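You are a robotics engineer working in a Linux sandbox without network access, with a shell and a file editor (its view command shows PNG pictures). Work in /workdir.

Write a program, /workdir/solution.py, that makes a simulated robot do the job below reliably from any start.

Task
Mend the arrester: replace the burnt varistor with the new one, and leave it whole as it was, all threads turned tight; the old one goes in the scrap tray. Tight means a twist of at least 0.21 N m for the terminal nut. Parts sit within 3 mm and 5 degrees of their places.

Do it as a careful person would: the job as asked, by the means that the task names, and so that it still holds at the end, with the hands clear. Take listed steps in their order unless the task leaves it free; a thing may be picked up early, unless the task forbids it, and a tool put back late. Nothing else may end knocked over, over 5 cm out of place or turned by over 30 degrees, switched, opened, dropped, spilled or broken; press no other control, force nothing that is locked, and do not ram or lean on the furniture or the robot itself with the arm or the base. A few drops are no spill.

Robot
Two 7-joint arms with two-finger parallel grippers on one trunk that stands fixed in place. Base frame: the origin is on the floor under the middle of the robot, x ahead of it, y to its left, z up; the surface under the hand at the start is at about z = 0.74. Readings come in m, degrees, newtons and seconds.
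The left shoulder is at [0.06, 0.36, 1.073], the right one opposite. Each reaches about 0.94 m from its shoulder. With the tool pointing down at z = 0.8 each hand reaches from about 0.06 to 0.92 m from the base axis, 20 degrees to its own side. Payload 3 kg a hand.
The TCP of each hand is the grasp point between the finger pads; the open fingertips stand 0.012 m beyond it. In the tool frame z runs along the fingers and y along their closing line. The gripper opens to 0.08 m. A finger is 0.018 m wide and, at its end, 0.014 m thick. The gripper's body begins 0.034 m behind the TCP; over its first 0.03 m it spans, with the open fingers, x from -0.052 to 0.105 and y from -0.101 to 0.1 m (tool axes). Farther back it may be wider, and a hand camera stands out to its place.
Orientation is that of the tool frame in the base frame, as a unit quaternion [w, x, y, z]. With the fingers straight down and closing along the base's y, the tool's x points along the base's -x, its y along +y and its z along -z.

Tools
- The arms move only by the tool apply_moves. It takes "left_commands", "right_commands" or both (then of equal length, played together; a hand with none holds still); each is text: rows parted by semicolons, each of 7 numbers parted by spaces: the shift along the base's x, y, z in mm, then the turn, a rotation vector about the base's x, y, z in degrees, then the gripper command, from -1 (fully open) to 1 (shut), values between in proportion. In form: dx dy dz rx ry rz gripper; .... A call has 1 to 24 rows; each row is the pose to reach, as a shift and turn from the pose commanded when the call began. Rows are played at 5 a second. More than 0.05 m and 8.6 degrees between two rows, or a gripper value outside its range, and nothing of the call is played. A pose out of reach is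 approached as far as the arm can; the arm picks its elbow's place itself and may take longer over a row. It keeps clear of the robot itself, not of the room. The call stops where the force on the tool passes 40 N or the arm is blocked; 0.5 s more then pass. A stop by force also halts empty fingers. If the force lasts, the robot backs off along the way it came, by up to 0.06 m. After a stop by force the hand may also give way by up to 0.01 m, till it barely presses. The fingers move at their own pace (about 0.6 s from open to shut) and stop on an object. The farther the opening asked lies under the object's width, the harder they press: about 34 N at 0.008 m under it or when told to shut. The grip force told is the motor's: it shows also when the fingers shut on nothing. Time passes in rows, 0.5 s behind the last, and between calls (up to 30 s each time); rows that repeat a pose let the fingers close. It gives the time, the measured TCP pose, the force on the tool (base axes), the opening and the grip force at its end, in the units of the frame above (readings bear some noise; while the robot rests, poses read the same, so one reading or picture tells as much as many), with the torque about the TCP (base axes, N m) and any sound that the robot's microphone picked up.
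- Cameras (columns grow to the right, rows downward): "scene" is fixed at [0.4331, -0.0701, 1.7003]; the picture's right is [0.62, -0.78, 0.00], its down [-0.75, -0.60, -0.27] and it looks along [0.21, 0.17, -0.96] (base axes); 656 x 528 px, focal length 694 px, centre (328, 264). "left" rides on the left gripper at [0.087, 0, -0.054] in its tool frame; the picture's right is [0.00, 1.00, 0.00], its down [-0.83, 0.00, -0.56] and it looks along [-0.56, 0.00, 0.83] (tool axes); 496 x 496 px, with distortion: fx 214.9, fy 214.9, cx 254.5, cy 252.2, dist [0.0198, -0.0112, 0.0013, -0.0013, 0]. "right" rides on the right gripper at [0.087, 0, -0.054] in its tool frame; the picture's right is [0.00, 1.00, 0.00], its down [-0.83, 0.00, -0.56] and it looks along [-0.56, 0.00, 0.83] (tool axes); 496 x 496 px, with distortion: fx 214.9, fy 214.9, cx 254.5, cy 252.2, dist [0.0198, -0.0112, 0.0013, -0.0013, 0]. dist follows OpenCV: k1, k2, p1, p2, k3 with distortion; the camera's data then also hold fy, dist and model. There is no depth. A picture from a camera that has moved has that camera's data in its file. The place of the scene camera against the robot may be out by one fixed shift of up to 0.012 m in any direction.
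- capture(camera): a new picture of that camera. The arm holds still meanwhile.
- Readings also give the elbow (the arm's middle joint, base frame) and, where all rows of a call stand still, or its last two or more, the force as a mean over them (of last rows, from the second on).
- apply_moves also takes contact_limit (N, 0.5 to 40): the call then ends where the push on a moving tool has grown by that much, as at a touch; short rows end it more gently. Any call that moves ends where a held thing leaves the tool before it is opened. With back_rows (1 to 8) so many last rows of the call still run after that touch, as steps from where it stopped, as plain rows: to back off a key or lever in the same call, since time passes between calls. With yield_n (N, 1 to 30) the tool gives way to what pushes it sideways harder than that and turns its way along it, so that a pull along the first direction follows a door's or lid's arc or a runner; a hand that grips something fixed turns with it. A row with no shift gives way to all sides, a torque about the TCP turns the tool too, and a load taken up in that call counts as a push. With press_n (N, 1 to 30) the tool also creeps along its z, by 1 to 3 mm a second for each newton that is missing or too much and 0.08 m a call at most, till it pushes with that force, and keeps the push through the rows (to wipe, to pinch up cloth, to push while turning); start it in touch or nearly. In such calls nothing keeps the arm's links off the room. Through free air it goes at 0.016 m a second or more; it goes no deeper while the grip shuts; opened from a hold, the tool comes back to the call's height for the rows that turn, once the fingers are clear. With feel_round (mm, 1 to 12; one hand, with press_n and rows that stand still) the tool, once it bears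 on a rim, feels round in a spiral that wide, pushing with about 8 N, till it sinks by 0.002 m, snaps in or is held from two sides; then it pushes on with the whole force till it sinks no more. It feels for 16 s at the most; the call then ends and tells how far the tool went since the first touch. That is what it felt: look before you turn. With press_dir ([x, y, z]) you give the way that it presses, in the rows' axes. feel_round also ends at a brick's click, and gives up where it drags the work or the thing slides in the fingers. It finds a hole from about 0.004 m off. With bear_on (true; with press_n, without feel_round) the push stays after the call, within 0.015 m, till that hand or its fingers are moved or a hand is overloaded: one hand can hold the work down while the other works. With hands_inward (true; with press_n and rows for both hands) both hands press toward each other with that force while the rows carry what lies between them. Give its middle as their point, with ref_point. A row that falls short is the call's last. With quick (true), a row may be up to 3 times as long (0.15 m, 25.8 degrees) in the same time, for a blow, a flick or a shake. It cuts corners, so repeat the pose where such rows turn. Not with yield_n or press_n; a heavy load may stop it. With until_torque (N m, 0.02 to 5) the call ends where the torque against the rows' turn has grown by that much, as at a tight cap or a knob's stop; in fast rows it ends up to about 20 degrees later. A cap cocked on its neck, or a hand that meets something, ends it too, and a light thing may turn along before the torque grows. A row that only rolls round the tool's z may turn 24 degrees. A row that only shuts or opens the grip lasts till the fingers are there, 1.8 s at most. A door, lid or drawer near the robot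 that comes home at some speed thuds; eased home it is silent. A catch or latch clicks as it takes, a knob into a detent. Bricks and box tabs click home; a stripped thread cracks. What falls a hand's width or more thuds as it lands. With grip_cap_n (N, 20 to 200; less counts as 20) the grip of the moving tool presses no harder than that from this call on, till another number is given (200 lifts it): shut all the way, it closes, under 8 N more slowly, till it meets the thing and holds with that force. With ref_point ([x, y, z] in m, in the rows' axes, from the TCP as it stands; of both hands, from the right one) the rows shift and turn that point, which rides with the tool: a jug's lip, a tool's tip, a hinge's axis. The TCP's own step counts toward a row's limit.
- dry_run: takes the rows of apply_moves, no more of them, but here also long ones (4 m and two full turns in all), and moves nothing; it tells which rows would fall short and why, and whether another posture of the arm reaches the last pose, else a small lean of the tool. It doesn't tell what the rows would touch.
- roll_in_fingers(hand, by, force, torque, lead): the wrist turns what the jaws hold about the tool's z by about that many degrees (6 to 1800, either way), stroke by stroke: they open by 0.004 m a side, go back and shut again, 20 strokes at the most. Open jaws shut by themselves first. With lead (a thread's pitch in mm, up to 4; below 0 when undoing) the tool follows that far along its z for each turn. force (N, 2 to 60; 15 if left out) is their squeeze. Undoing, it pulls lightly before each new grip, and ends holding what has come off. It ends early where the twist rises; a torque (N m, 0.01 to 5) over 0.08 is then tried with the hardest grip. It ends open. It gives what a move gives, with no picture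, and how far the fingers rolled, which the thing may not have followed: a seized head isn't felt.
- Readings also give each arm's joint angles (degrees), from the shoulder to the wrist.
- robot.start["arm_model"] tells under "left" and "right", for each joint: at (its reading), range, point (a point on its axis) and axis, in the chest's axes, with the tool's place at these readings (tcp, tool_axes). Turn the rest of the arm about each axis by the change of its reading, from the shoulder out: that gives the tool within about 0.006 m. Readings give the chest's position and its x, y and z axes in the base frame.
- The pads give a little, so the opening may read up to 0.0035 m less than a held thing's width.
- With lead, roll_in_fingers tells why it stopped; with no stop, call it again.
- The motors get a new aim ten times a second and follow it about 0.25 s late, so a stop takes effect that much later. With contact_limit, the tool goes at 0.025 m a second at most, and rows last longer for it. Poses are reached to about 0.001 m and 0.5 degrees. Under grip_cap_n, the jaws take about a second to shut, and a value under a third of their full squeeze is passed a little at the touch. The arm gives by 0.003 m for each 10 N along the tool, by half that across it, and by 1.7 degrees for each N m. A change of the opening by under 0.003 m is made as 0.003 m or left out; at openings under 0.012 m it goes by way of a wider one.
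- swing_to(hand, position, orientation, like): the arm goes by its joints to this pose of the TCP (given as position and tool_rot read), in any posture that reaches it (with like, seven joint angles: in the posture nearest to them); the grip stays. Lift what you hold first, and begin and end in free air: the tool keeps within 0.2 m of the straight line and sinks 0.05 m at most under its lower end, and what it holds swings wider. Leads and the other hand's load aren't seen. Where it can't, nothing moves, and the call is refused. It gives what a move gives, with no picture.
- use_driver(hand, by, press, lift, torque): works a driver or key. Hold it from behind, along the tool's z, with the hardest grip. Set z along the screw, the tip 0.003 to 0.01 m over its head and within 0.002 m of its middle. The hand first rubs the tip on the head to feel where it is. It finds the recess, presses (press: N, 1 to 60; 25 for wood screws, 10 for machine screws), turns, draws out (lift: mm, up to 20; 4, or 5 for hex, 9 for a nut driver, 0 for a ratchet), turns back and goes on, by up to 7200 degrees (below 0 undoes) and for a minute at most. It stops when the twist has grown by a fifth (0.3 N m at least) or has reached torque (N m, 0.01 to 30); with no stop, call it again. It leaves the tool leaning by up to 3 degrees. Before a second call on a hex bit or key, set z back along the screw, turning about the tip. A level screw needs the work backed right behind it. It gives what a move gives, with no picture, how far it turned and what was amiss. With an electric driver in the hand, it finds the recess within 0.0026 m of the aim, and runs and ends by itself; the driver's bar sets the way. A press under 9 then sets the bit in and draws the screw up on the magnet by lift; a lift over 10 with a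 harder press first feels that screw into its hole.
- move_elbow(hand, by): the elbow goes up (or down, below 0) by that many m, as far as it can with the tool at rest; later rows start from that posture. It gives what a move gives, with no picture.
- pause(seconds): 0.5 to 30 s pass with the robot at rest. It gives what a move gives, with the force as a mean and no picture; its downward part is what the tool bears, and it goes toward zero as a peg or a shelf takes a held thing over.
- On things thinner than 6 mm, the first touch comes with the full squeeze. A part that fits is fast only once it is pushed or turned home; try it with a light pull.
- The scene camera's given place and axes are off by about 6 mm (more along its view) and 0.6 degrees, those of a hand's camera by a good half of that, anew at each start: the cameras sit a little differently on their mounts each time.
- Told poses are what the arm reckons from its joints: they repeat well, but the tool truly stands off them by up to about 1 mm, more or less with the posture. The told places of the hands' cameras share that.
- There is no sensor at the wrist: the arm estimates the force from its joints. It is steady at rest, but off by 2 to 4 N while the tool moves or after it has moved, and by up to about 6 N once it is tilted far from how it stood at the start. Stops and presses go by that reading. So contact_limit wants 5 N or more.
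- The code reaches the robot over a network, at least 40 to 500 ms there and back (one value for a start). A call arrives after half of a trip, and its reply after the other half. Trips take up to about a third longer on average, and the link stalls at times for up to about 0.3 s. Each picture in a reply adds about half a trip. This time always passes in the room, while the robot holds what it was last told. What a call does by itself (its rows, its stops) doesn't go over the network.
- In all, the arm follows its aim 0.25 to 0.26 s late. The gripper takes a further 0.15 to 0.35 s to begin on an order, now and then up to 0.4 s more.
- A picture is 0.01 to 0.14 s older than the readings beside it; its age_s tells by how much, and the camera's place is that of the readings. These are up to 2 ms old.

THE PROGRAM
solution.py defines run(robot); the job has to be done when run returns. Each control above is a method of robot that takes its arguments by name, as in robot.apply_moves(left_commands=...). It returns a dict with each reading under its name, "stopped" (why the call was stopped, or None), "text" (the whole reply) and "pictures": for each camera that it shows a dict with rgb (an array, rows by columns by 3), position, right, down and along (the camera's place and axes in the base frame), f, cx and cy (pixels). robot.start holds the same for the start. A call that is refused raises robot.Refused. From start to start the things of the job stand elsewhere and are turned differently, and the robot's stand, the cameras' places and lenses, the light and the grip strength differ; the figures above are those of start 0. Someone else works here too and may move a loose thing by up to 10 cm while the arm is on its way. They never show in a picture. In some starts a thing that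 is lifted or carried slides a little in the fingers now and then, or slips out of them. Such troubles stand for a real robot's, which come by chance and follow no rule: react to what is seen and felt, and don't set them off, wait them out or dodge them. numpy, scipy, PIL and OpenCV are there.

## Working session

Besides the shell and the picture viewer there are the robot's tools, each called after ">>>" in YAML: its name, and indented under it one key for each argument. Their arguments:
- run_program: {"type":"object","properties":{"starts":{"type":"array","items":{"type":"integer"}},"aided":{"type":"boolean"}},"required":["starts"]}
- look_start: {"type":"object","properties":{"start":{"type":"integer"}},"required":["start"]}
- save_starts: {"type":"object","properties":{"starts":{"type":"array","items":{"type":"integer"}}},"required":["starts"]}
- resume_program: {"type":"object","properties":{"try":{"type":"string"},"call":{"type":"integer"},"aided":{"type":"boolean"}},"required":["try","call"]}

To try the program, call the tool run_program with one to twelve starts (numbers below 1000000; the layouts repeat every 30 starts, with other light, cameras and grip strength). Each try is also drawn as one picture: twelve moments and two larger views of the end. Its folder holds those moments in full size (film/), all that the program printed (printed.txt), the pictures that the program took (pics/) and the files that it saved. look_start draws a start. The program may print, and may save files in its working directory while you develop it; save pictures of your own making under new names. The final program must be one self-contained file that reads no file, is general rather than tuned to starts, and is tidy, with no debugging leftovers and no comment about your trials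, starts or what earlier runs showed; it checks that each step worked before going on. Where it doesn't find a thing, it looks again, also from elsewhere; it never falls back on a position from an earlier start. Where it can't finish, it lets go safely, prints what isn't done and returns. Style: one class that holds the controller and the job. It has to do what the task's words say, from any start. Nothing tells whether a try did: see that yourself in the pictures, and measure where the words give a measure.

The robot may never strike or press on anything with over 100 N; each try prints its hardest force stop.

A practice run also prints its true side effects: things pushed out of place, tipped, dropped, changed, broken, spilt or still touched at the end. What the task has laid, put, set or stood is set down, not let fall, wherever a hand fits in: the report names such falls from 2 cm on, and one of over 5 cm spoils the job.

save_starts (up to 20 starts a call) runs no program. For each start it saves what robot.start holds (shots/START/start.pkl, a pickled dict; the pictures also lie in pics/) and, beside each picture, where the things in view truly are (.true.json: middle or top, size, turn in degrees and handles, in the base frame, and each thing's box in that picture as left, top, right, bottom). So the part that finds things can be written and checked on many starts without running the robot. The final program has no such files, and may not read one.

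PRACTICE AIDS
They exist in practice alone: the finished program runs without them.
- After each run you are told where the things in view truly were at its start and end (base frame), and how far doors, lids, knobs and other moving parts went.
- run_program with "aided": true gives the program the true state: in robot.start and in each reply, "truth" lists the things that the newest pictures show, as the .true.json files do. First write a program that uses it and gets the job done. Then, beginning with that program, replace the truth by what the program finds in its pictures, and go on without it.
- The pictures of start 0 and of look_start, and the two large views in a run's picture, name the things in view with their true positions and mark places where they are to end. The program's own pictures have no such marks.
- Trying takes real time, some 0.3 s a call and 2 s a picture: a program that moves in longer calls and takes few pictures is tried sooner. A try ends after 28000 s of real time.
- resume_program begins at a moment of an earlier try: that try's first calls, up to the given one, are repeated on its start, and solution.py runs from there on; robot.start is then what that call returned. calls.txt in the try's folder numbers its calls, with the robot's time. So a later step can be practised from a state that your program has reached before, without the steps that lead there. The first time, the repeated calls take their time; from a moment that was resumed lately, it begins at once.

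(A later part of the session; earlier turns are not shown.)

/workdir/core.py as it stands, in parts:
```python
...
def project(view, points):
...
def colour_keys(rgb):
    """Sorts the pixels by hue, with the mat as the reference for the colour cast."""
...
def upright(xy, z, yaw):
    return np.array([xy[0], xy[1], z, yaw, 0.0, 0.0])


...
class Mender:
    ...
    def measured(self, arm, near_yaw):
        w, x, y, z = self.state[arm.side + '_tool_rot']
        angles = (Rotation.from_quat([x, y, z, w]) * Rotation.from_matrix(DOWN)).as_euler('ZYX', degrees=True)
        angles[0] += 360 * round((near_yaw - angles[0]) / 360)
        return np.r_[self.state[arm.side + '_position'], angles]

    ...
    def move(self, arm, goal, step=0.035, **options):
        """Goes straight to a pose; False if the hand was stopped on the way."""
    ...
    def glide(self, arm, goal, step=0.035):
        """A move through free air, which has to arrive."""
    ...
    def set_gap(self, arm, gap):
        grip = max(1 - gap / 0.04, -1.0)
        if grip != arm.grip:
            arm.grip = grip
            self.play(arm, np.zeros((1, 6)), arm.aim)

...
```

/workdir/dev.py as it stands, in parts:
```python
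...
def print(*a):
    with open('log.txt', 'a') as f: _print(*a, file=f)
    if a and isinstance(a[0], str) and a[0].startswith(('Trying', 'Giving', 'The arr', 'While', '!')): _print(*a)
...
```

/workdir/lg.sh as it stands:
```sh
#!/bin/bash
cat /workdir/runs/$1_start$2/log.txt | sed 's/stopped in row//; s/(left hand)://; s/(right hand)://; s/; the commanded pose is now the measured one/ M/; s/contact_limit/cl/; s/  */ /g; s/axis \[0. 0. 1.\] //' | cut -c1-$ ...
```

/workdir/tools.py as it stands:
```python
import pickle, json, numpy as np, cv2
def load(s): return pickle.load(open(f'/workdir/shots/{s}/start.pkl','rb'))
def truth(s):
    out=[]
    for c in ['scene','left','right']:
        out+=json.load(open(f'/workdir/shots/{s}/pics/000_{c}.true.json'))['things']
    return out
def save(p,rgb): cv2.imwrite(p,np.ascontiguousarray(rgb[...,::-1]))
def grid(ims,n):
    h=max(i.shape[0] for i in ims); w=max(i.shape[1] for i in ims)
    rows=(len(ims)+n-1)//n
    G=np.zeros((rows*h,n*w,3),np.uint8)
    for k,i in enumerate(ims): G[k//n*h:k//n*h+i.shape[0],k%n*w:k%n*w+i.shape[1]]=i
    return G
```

>>> resume_program:
  try: "016_start5"
  call: 218
  aided: true

```text
start 5: the program ran to its end; ended at 439 s after 101 calls; force stops 0; side effects: arr nut is still touched; picture: runs/018_start5/film.png
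truly, at the start (base frame, m): varistor middle [0.725, 0.24, 0.751], turned -155.0 degrees; arrester housing middle [0.7, 0.13, 0.815], turned -90.0 degrees; terminal nut middle [0.7, 0.13, 0.876], turned -90.0 degrees; scrap tray top [0.651, -0.088, 0.743], turned -99.0 degrees; scrap tray middle [0.651, -0.088, 0.757], turned -99.0 degrees; connecting cup middle [0.62, -0.27, 0.757], turned -98.0 degrees; tail resistor middle [0.705, -0.27, 0.787], turned -75.0 degrees; dome nut middle [0.58, 0.53, 0.752], turned -90.0 degrees; spark guard middle [0.72, 0.565, 0.824], turned -90.0 degrees; connecting cup middle [0.62, -0.35, 0.757], turned -70.0 degrees; dome nut middle [0.58, 0.605, 0.752], turned -90.0 degrees; blue capacitor middle [0.79, -0.27, 0.787], turned -102.0 degrees; connecting cup middle [0.705, -0.35, 0.757], turned -105.0 degrees
truly, at the end (base frame, m): arrester housing middle [0.7, 0.13, 0.815], turned -91.0 degrees; terminal nut middle [0.7, 0.13, 0.876], turned 171.0 degrees; burnt varistor middle [0.655, -0.087, 0.754], turned -50.0 degrees; scrap tray top [0.651, -0.088, 0.743], turned -99.0 degrees; scrap tray middle [0.651, -0.088, 0.757], turned -99.0 degrees; leaflet middle [0.973, 0.026, 0.873], turned -92.0 degrees; tail resistor middle [0.705, -0.27, 0.787], turned -75.0 degrees; blue capacitor middle [0.79, -0.27, 0.787], turned -102.0 degrees; connecting cup middle [0.62, -0.27, 0.757], turned -98.0 degrees; connecting cup middle [0.62, -0.43, 0.757], turned -90.0 degrees; dome nut middle [0.58, 0.53, 0.752], turned -90.0 degrees; spark guard middle [0.72, 0.565, 0.824], turned -90.0 degrees; connecting cup middle [0.62, -0.35, 0.757], turned -70.0 degrees
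-167.0
cap20 N 18.9 -0.07/-170 -0.07/-173 -0.07/-176 0.03/-179 0.14/178 0.07/176 -0.05/176 0.04/176 0.03/175 -0.13/175 -0.11/175 -0.11/175 0.14/175 0.20/175 0.02/175 0.03/175 -0.01/175 -0.09/175 0.03/175 -0.04/175 mean last 10 0.006
full N 34.5 0.40/173 0.31/173 0.18/173 0.14/173 0.10/173 0.08/173 0.23/173 0.46/173 0.48/172 0.19/172 0.04/172 0.09/172 0.02/172 0.11/172 0.26/172 0.35/172 0.35/172 0.18/172 0.22/172 0.14/172 mean last 10 0.176
open N 0.1 -0.15/172 0.01/172 -0.19/172 0.02/172 -0.03/172 -0.20/172 -0.16/172 -0.17/172 0.06/172 -0.12/172 -0.07/172 -0.20/172 -0.16/172 -0.23/172 -0.02/172 -0.10/172 -0.19/172 -0.01/172 -0.08/172 -0.06/172 mean last 10 -0.112
full N 33.7 0.17/172 0.04/172 0.26/172 0.20/172 0.05/172 -0.08/172 0.11/172 0.33/172 0.46/172 0.28/172 0.12/172 -0.02/172 0.12/172 0.16/172 0.30/172 0.28/171 0.26/171 0.27/171 0.29/171 0.20/171 mean last 10 0.198
fast [-0.05, -0.1, 0.03] 171.0
slow [0.17, 0.06, 0.17] 171.0
```

```bash
cd /workdir
./lg.sh 016 12 150 | grep -v 'SLID' | sed -n '/carry burnt/,$p' | head -24; echo; ./lg.sh 016 3 150 | grep -v 'SLID' | sed -n '/carry burnt/,$p' | head -24; echo;  ./lg.sh 016 8 150 | grep -B7 -A7 -m1 'slipped'; echo; ./lg.sh 016 13 150 | grep -v 'SLID'| grep -B3 -A5 'slipped'
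```

```text
[103 180s] == carry burnt varistor arrester -> tray
[107 187s] play {'cl': 7} [700. 29.7 843.8 17.5 -0. 0.1] F [-1.0, 0.2, 1.1] Mz 0.26 gap 0.0495 
[108 189s] grasp left burnt varistor [699.7 29.8 843.5 17.7 -0. 0.1] gap 0.0293 N 36.9 F [-1.2, 0.2, 1.1]
[112 196s] tray#12 True [ 0.67 -0.15] [0.669, -0.147, 0.757]
[114 200s] play {'cl': 7} [ 652.8 -141.9 769.8 -122.1 0.1 -0.2] F [-0.7, 0.7, 0.4] Mz 0.28 gap 0.0293 7 touch; line
[117 203s] measure#13 burnt varistor False [ 652.1 -141.3 754. ] score 0.13 err [ 7.1 -3.3 0. ] tilt 0 yaw 130.0
Trying again: the burnt varistor did not stay where it was put.
[125 217s] tray#16 True [ 0.66 -0.14] [0.66, -0.144, 0.757]
[125 217s] sighting#16 burnt varistor [ 0.65 -0.14] 0.87
[125 217s] == carry burnt varistor table -> tray
[139 243s] calibrate right burnt varistor [ 0.65 -0.14 0.74] share 0.24 mount [ 85.7 -0.6 -52.7] yaw 0.0004615211244370136 err [ 8.5 -3. 0. ] tilt 0 y
Trying again: the burnt varistor was not where it seemed to be.
[147 260s] tray#23 True [ 0.66 -0.14] [0.66, -0.144, 0.757]
[147 260s] sighting#23 burnt varistor [ 0.61 -0.12] 0.66
[147 260s] == carry burnt varistor table -> tray
[151 268s] measure#24 burnt varistor True [ 644.7 -138.3 754. ] score 0.57 err [-0.3 -0.3 0. ] tilt 0 yaw 130.0
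[155 273s] measure#25 burnt varistor True [ 645. -136.6 754. ] score 0.54 err [0. 1.4 0. ] tilt 0 yaw 130.0
[158 277s] play {'cl': 7} [ 645.6 -136.5 787. -90. 0.2 -0.1] F [-0.6, 0.7, -0.1] Mz 0.32 gap 0.0562 3 touch; line
[159 278s] play {'cl': 7} [ 645.3 -136.7 787.1 -90. 0.2 0. ] F [-1.2, 0.7, 0.0] Mz 0.19 gap 0.0562 2 touch; line
Trying again: the fingers met something over the burnt varistor.
[168 291s] tray#28 True [ 0.66 -0.14] [0.66, -0.144, 0.757]
[168 291s] sighting#28 burnt varistor [ 0.61 -0.12] 0.65
[168 291s] == carry burnt varistor table -> tray
[172 299s] measure#29 burnt varistor False [ 609.9 -118.3 751. ] score 0.01 err [-35.1 19.7 -3. ] tilt 0 yaw 130.0

[103 197s] == carry burnt varistor arrester -> tray
[107 206s] play {'cl': 7} [ 699.4 180.1 843.9 -150.9 0.1 0. ] F [1.9, 0.8, 0.7] Mz 0.1 gap 0.0499 
[108 208s] grasp left burnt varistor [ 700. 180.2 843.5 -150.8 0. -0.1] gap 0.0291 N 38.8 F [1.8, 0.0, 1.0]
[112 213s] tray#12 True [ 0.69 -0.04] [0.699, -0.037, 0.757]
[114 217s] play {'cl': 7} [ 694.6 -37. 769.7 -180.9 -0.2 0. ] F [0.8, -0.3, 1.2] Mz 0.05 gap 0.0291 5 touch; line
[117 220s] measure#13 burnt varistor False [694. -37.2 754. ] score 0.32 err [-1. -0.2 0. ] tilt 0 yaw -121.0
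Trying again: the burnt varistor did not stay where it was put.
[125 236s] tray#16 True [ 0.7 -0.04] [0.699, -0.037, 0.757]
[125 236s] sighting#16 burnt varistor [ 0.71 -0.04] 0.66
[125 236s] == carry burnt varistor table -> tray
[130 249s] measure#17 burnt varistor False [706.4 -39.7 754. ] score 0.18 err [11.4 -2.7 0. ] tilt 0 yaw -121.0
Trying again: the burnt varistor is not where it was.
[138 264s] tray#20 True [ 0.7 -0.04] [0.699, -0.037, 0.757]
[138 264s] sighting#20 burnt varistor [ 0.71 -0.04] 0.65
[138 264s] == carry burnt varistor table -> tray
[143 277s] measure#21 burnt varistor True [694.5 -37.3 754. ] score 0.58 err [-0.5 -0.3 0. ] tilt 0 yaw -121.0
[146 284s] measure#22 burnt varistor True [695. -38.1 754. ] score 0.9 err [ 0. -1.1 0. ] tilt 0 yaw -121.0
[149 290s] play {'cl': 7} [695.7 -37.4 758.4 -20. 0.1 -0.4] F [0.3, -0.3, 1.0] Mz 0.03 gap 0.0559 
[150 290s] measure#23 burnt varistor True [695.3 -37.4 754. ] score 0.75 err [ 0.3 -0.4 0. ] tilt 0 yaw -121.0
[152 293s] grasp left burnt varistor [695.4 -37.4 759. -20. 0. 0.1] gap 0.0294 N 39.0 F [0.4, 0.3, 1.2]
[155 297s] tray#24 True [ 0.7 -0.03] [0.699, -0.037, 0.757]
[157 301s] play {'cl': 7} [703.9 -34.8 758.7 19.8 0.2 -0.1] F [-0.8, 0.3, 0.4] Mz 0.02 gap 0.0294 5 touch; line
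[160 304s] measure#25 burnt varistor True [704. -35. 754.] score 0.94 err [ 1. -0. 0.] tilt 0 yaw -81.0
[160 304s] == carry new varistor table -> arrester

[54 91s] play {'cl': 7} [650.3 130.1 888.3 73.6 -0.1 -0.1] F [-2.1, 0.7, -2.3] Mz 0.02 gap 0.031 3 touch; line
[58 98s] grasp left nut [ 650.5 130.5 887.8 -206.3 -0. -0. ] gap 0.031 N 39.9 F [-0.9, -2.0, 0.5]
[60 103s] play {'cl': 7} [650.2 130.3 889.6 73.9 -0.2 -0.1] F [-1.1, -0.1, -1.6] Mz 0.06 gap 0.031 3 touch; line
[64 110s] grasp left nut [ 650.5 130.5 889. -206.3 -0. -0. ] gap 0.031 N 39.9 F [-1.8, 0.0, -0.8]
[66 114s] play {'cl': 7} [650.4 130.9 895.6 73.7 -0.1 -0.2] F [-0.4, 1.2, -3.1] Mz -0.06 gap 0.031 
[68 118s] play {} [638.3 212.2 903.3 8.8 0. 0. ] F [0.5, 0.8, 0.2] Mz 0.15 gap 0.0 9 the held thing left the tool M
[68 118s] SOUND ['heard: thud']
Trying again: the nut slipped out of the fingers.
[75 126s] tray#10 True [ 0.68 -0.06] [0.673, -0.061, 0.757]
[75 126s] sighting#10 nut [0.48 0.45] 0.76
[75 126s] == carry housing arrester -> table
[79 133s] play {'cl': 7} [650.8 130.1 857.8 23.7 0. -0.1] F [-1.1, -0.4, 0.5] Mz 0.26 gap 0.067 
[80 135s] grasp left housing [650.5 130.4 858. 23.7 0. -0. ] gap 0.047 N 40.1 F [-1.1, -0.4, -0.1]
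[84 143s] play {'cl': 7} [660.1 270.4 834.3 33.8 0.1 0.1] F [-1.1, -0.3, -2.6] Mz 0.28 gap 0.047 4 touch; line
[87 145s] measure#11 housing True [659.5 270.3 791.5] score 0.85 err [-0.5 1.3 0.5] tilt 0 yaw -80.0

[137 249s] measure#18 burnt varistor True [560.8 28.1 751. ] score 0.71 err [ 0.8 -1.9 0. ] tilt 0 yaw -80.0
[139 253s] grasp right burnt varistor [560.9 28.1 756. -46.9 0. -0.1] gap 0.0296 N 41.8 F [2.1, -1.6, 1.2]
[141 256s] play {} [560.6 28.5 834.4 -46.9 -0. -0.1] F [-0.2, -0.4, -0.5] Mz -0.08 gap 0.0 5 the held thing left the tool M
Trying again: the burnt varistor slipped out of the fingers.
[153 278s] tray#21 True [ 0.73 -0.2 ] [0.724, -0.189, 0.757]
[153 278s] sighting#21 burnt varistor [ 0.49 -0.02] 0.83
[153 278s] == carry burnt varistor table -> tray
[159 295s] measure#22 burnt varistor True [489.5 -17.5 751. ] score 0.69 err [0.5 0.5 0. ] tilt 180 yaw -36.0
[162 301s] play {'cl': 7} [489.6 -17.9 756.1 180.2 -0.1 -0.1] F [1.5, 0.2, 2.7] Mz 0.02 gap 0.0559 
--
[185 345s] measure#27 new varistor True [748.6 141.6 751. ] score 0.7 err [-0.4 0.6 0. ] tilt 0 yaw -54.0
[187 349s] grasp left new varistor [748.6 141.7 756. -79.8 0.1 0. ] gap 0.03 N 41.9 F [-0.7, -1.8, 0.6]
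[189 352s] play {} [748.7 142.1 779.4 -79.6 0.2 0.1] F [-1.6, -1.4, -0.1] Mz 0.12 gap 0.0 1 the held thing left the tool M
Trying again: the new varistor slipped out of the fingers.
[198 365s] tray#30 True [ 0.73 -0.2 ] [0.724, -0.189, 0.757]
[198 365s] sighting#30 new varistor [0.75 0.14] 0.84
[198 365s] == carry new varistor table -> arrester
[202 373s] measure#31 new varistor True [749.8 141.2 751. ] score 0.88 err [-0.2 0.2 0. ] tilt 0 yaw -53.0
[205 378s] play {'cl': 7} [749.6 141.3 755.9 -70. 0.1 0.1] F [-1.3, -0.6, 1.7] Mz 0.18 gap 0.0559 
```

```bash
cd /workdir && cat > lk.py <<'EOF'
import pickle, numpy as np, cv2, glob
from types import SimpleNamespace
import core
from core import *
from tools import save, grid
def L(run, s, k):
    d = pickle.load(open(f'/workdir/runs/{run}_start{s}/look_{k:03d}.pkl','rb'))
    v = SimpleNamespace(**d['view']); v.rgb = np.float32(d['raw'])/255; v.keys = colour_keys(v.rgb); d['v'] = v
    return d
def me(d):
    m = object.__new__(Mender); vars(m).update(d['me']); m.room = np.float32(d['room'])
    m.nut, m.housing, m.spare = m.parts[:3]; m.main = m.arms[0]; return m
def crop(v, p, r=50, k=4, keys=False, lines=None):
    c = project(v, p).round().astype(int); im = (v.rgb*255).astype(np.uint8)
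    if keys:
        im = np.zeros_like(im)
        for n, col in dict(mat=(40,60,140), red=(220,30,30), green=(30,200,30), gold=(240,200,30), grey=(150,150,150)).items(): im[v.keys[n]] = col
    im = cv2.copyMakeBorder(im, r,r,r,r, cv2.BORDER_CONSTANT); c = np.clip(c,0,495)
    im = cv2.resize(im[c[1]:c[1]+2*r, c[0]:c[0]+2*r], None, fx=k, fy=k, interpolation=cv2.INTER_CUBIC)
    for q in ([] if lines is None else project(v, lines)): cv2.circle(im, tuple(((q-c+r+.5)*k-.5).round().astype(int).tolist()), 1, (255,0,255), -1)
    return im
def tru(d, name):
    return [t for t in d['truth'] if 'centre' in t and t['name']==name]
EOF
python - <<'EOF'
from lk import *
ims=[]
for run,s,k,n in ('016',3,13,'burnt varistor'),('016',3,17,'burnt varistor'),('016',12,24,'burnt varistor'):
    d=L(run,s,k); p=np.array(tru(d,n)[0]['centre']); ims+= [crop(d['v'],p,50,3), crop(d['v'],p,50,3,True)]
import os
for k in range(20,40):
    try: d=L('016',8,k)
    except: break
    t=tru(d,'terminal nut')
    if t and t[0]['tilt']>100 and np.linalg.norm(d['pose'][:3]-t[0]['centre'])<.08 and len(ims)<8: ims.append(crop(d['v'],np.array(t[0]['centre']),50,3)); print(k,t[0])
save('v/a.png',grid(ims,4))
EOF
```

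```text
29 {'name': 'terminal nut', 'centre': [0.477, 0.459, 0.749], 'size': [0.032, 0.032, 0.018], 'yaw': 101.0, 'tilt': 180, 'foot_top_z': [0.74, 0.758]}
30 {'name': 'terminal nut', 'centre': [0.65, 0.13, 0.899], 'size': [0.032, 0.032, 0.018], 'yaw': 71.0, 'tilt': 180, 'foot_top_z': [0.89, 0.909]}
```

View /workdir/v/a.png

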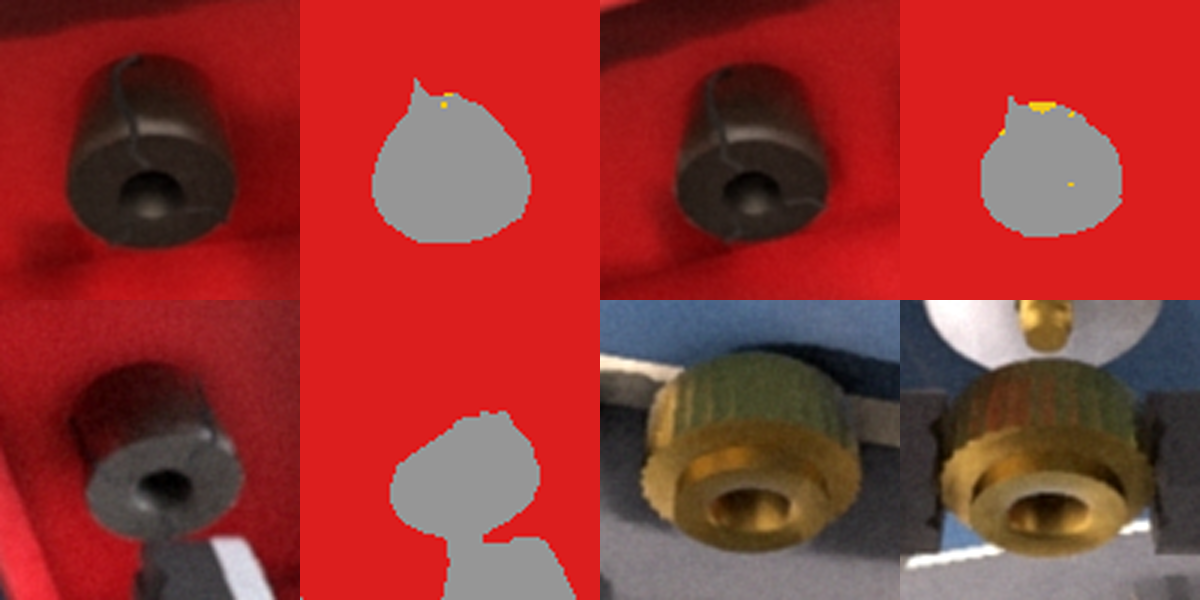

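```bash
cd /workdir
cat > exp.py <<'EOF'
def run(robot):
    m = Mender(robot); a = m.main
    m.set_gap(a, 0.03)
    m.glide(a, upright([0.5, 0.22], 0.9, 80))
    for t in 0, 45, 50, 55, 60, 65, 70, 80, -25, -30, -35, -40, -50:
        try:
            z = 0.74 + max(0.012, (0.052*np.sin(np.radians(t)) if t>0 else 0.105*np.sin(np.radians(-t))) - 0.034*np.cos(np.radians(t))) + (0.025 if t < 70 else 0.05)
            m.glide(a, np.r_[0.5, 0.22, 0.86, 80, a.aim[4], 0]); m.glide(a, np.r_[0.5, 0.22, 0.86, 80, t, 0]); m.glide(a, np.r_[0.5, 0.22, z, 80, t, 0])
            for _ in range(4):
                b = a.aim[2]; m.move(a, np.r_[a.aim[:2], 0.74, a.aim[3:]], 0.002, contact_limit=6)
                if a.aim[2] > b - 0.001: break
            print(t, (m.measured(a, 80)*[1000,1000,1000,1,1,1]).round(1), m.state['left_moment'], m.state['left_joint angles'])
        except LookupError as e: print(t, e, m.state['left_joint angles'])
    r = robot.dry_run(left_commands='0 0 100 0 0 0 0; 500 0 100 0 0 0 0'); print({k: v for k, v in r.items() if k not in ('truth',)})
    m.glide(a, np.r_[0.5, 0.22, 0.9, 80, a.aim[4], 0])
EOF
cat core.py exp.py > solution.py
```

```text
(no output)
```

>>> run_program:
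  starts: [1]
  aided: true

```text
start 1: the program ran to its end; ended at 137 s after 77 calls; force stops 0; side effects: none; picture: runs/019_start1/film.png
truly, at the start (base frame, m): varistor middle [0.77, 0.05, 0.751], turned -35.0 degrees; arrester housing middle [0.7, -0.02, 0.815], turned -90.0 degrees; terminal nut middle [0.7, -0.02, 0.876], turned -90.0 degrees; scrap tray top [0.708, -0.22, 0.743], turned -129.0 degrees; spark guard middle [0.72, 0.415, 0.824], turned -90.0 degrees; dome nut middle [0.58, 0.38, 0.752], turned -90.0 degrees; dome nut middle [0.58, 0.455, 0.752], turned -90.0 degrees
truly, at the end (base frame, m): varistor middle [0.77, 0.05, 0.751], turned -35.0 degrees; arrester housing middle [0.7, -0.02, 0.815], turned -90.0 degrees; terminal nut middle [0.7, -0.02, 0.876], turned -90.0 degrees; scrap tray top [0.708, -0.22, 0.743], turned -129.0 degrees; dome nut middle [0.58, 0.38, 0.752], turned -90.0 degrees; dome nut middle [0.58, 0.455, 0.752], turned -90.0 degrees; spark guard middle [0.72, 0.415, 0.824], turned -90.0 degrees
0 [ 5.003e+02  2.201e+02  7.525e+02  7.980e+01 -2.000e-01  0.000e+00] [0.05, -0.01, 0.28] [15.3, 26.6, 1.6, 141.7, -4.2, 11.7, 100.7]
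45 [5.001e+02 2.207e+02 7.549e+02 8.010e+01 4.520e+01 1.000e-01] [0.12, -0.32, 0.19] [-7.2, 31.6, 13.1, 132.6, 64.7, 43.0, 25.4]
50 [499.7 219.9 754.8  80.   49.9  -0. ] [0.27, -0.35, 0.24] [-8.5, 33.1, 12.5, 131.4, 65.8, 47.8, 23.0]
55 [5.003e+02 2.205e+02 7.566e+02 8.050e+01 5.470e+01 4.000e-01] [0.0, -0.22, 0.36] [-9.9, 34.6, 11.8, 130.1, 66.3, 53.0, 21.6]
60 [4.997e+02 2.206e+02 7.626e+02 8.010e+01 6.000e+01 1.000e-01] [0.31, 0.03, 0.34] [-11.6, 35.7, 11.4, 128.9, 66.6, 58.5, 19.9]
65 [499.9 220.1 767.9  80.   64.7   0. ] [0.19, -0.25, 0.46] [-13.1, 37.1, 11.2, 127.7, 66.6, 63.4, 19.0]
70 [5.000e+02 2.204e+02 7.734e+02 8.030e+01 6.970e+01 3.000e-01] [0.18, -0.34, 0.31] [-14.6, 38.7, 11.1, 126.3, 66.6, 68.5, 18.2]
80 [ 5.004e+02  2.202e+02  7.833e+02  7.990e+01  7.990e+01 -2.000e-01] [0.29, -0.29, 0.45] [-17.8, 42.7, 11.3, 123.2, 66.5, 78.1, 16.7]
-25 [499.8 219.8 754.9  79.8 -25.2   0. ] [0.19, 0.14, -0.04] [76.9, 42.4, -45.6, 137.3, 16.3, 23.2, 100.8]
-30 [500.  220.  755.   80.2 -29.9   0. ] [0.39, 0.13, 0.04] [82.2, 46.9, -49.0, 135.8, 17.4, 26.7, 102.6]
-35 [ 5.004e+02  2.195e+02  7.553e+02  7.980e+01 -3.490e+01  1.000e-01] [0.28, 0.03, -0.09] [88.7, 53.8, -52.9, 133.9, 22.5, 31.0, 100.9]
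-40 [ 5.003e+02  2.194e+02  7.633e+02  7.970e+01 -3.970e+01  1.000e-01] [0.14, 0.15, -0.02] [93.3, 58.1, -56.0, 132.9, 22.6, 35.0, 102.2]
-50 [500.2 219.7 780.7  79.9 -49.5   0. ] [0.03, 0.04, 0.04] [101.4, 68.7, -61.3, 130.1, 25.3, 44.2, 102.0]
{'stopped': None, 'text': 'left hand would fall short: row 2 (row 2: the arm is stretched; short by 0.164 m and 0.0 degrees; no clear posture reaches the last pose from here)', 'left hand would fall short': 'row 2 (row 2: the arm is stretched; short by 0.164 m and 0.0 degrees; no clear posture reaches the last pose from here)', 'pictures': {}}
```

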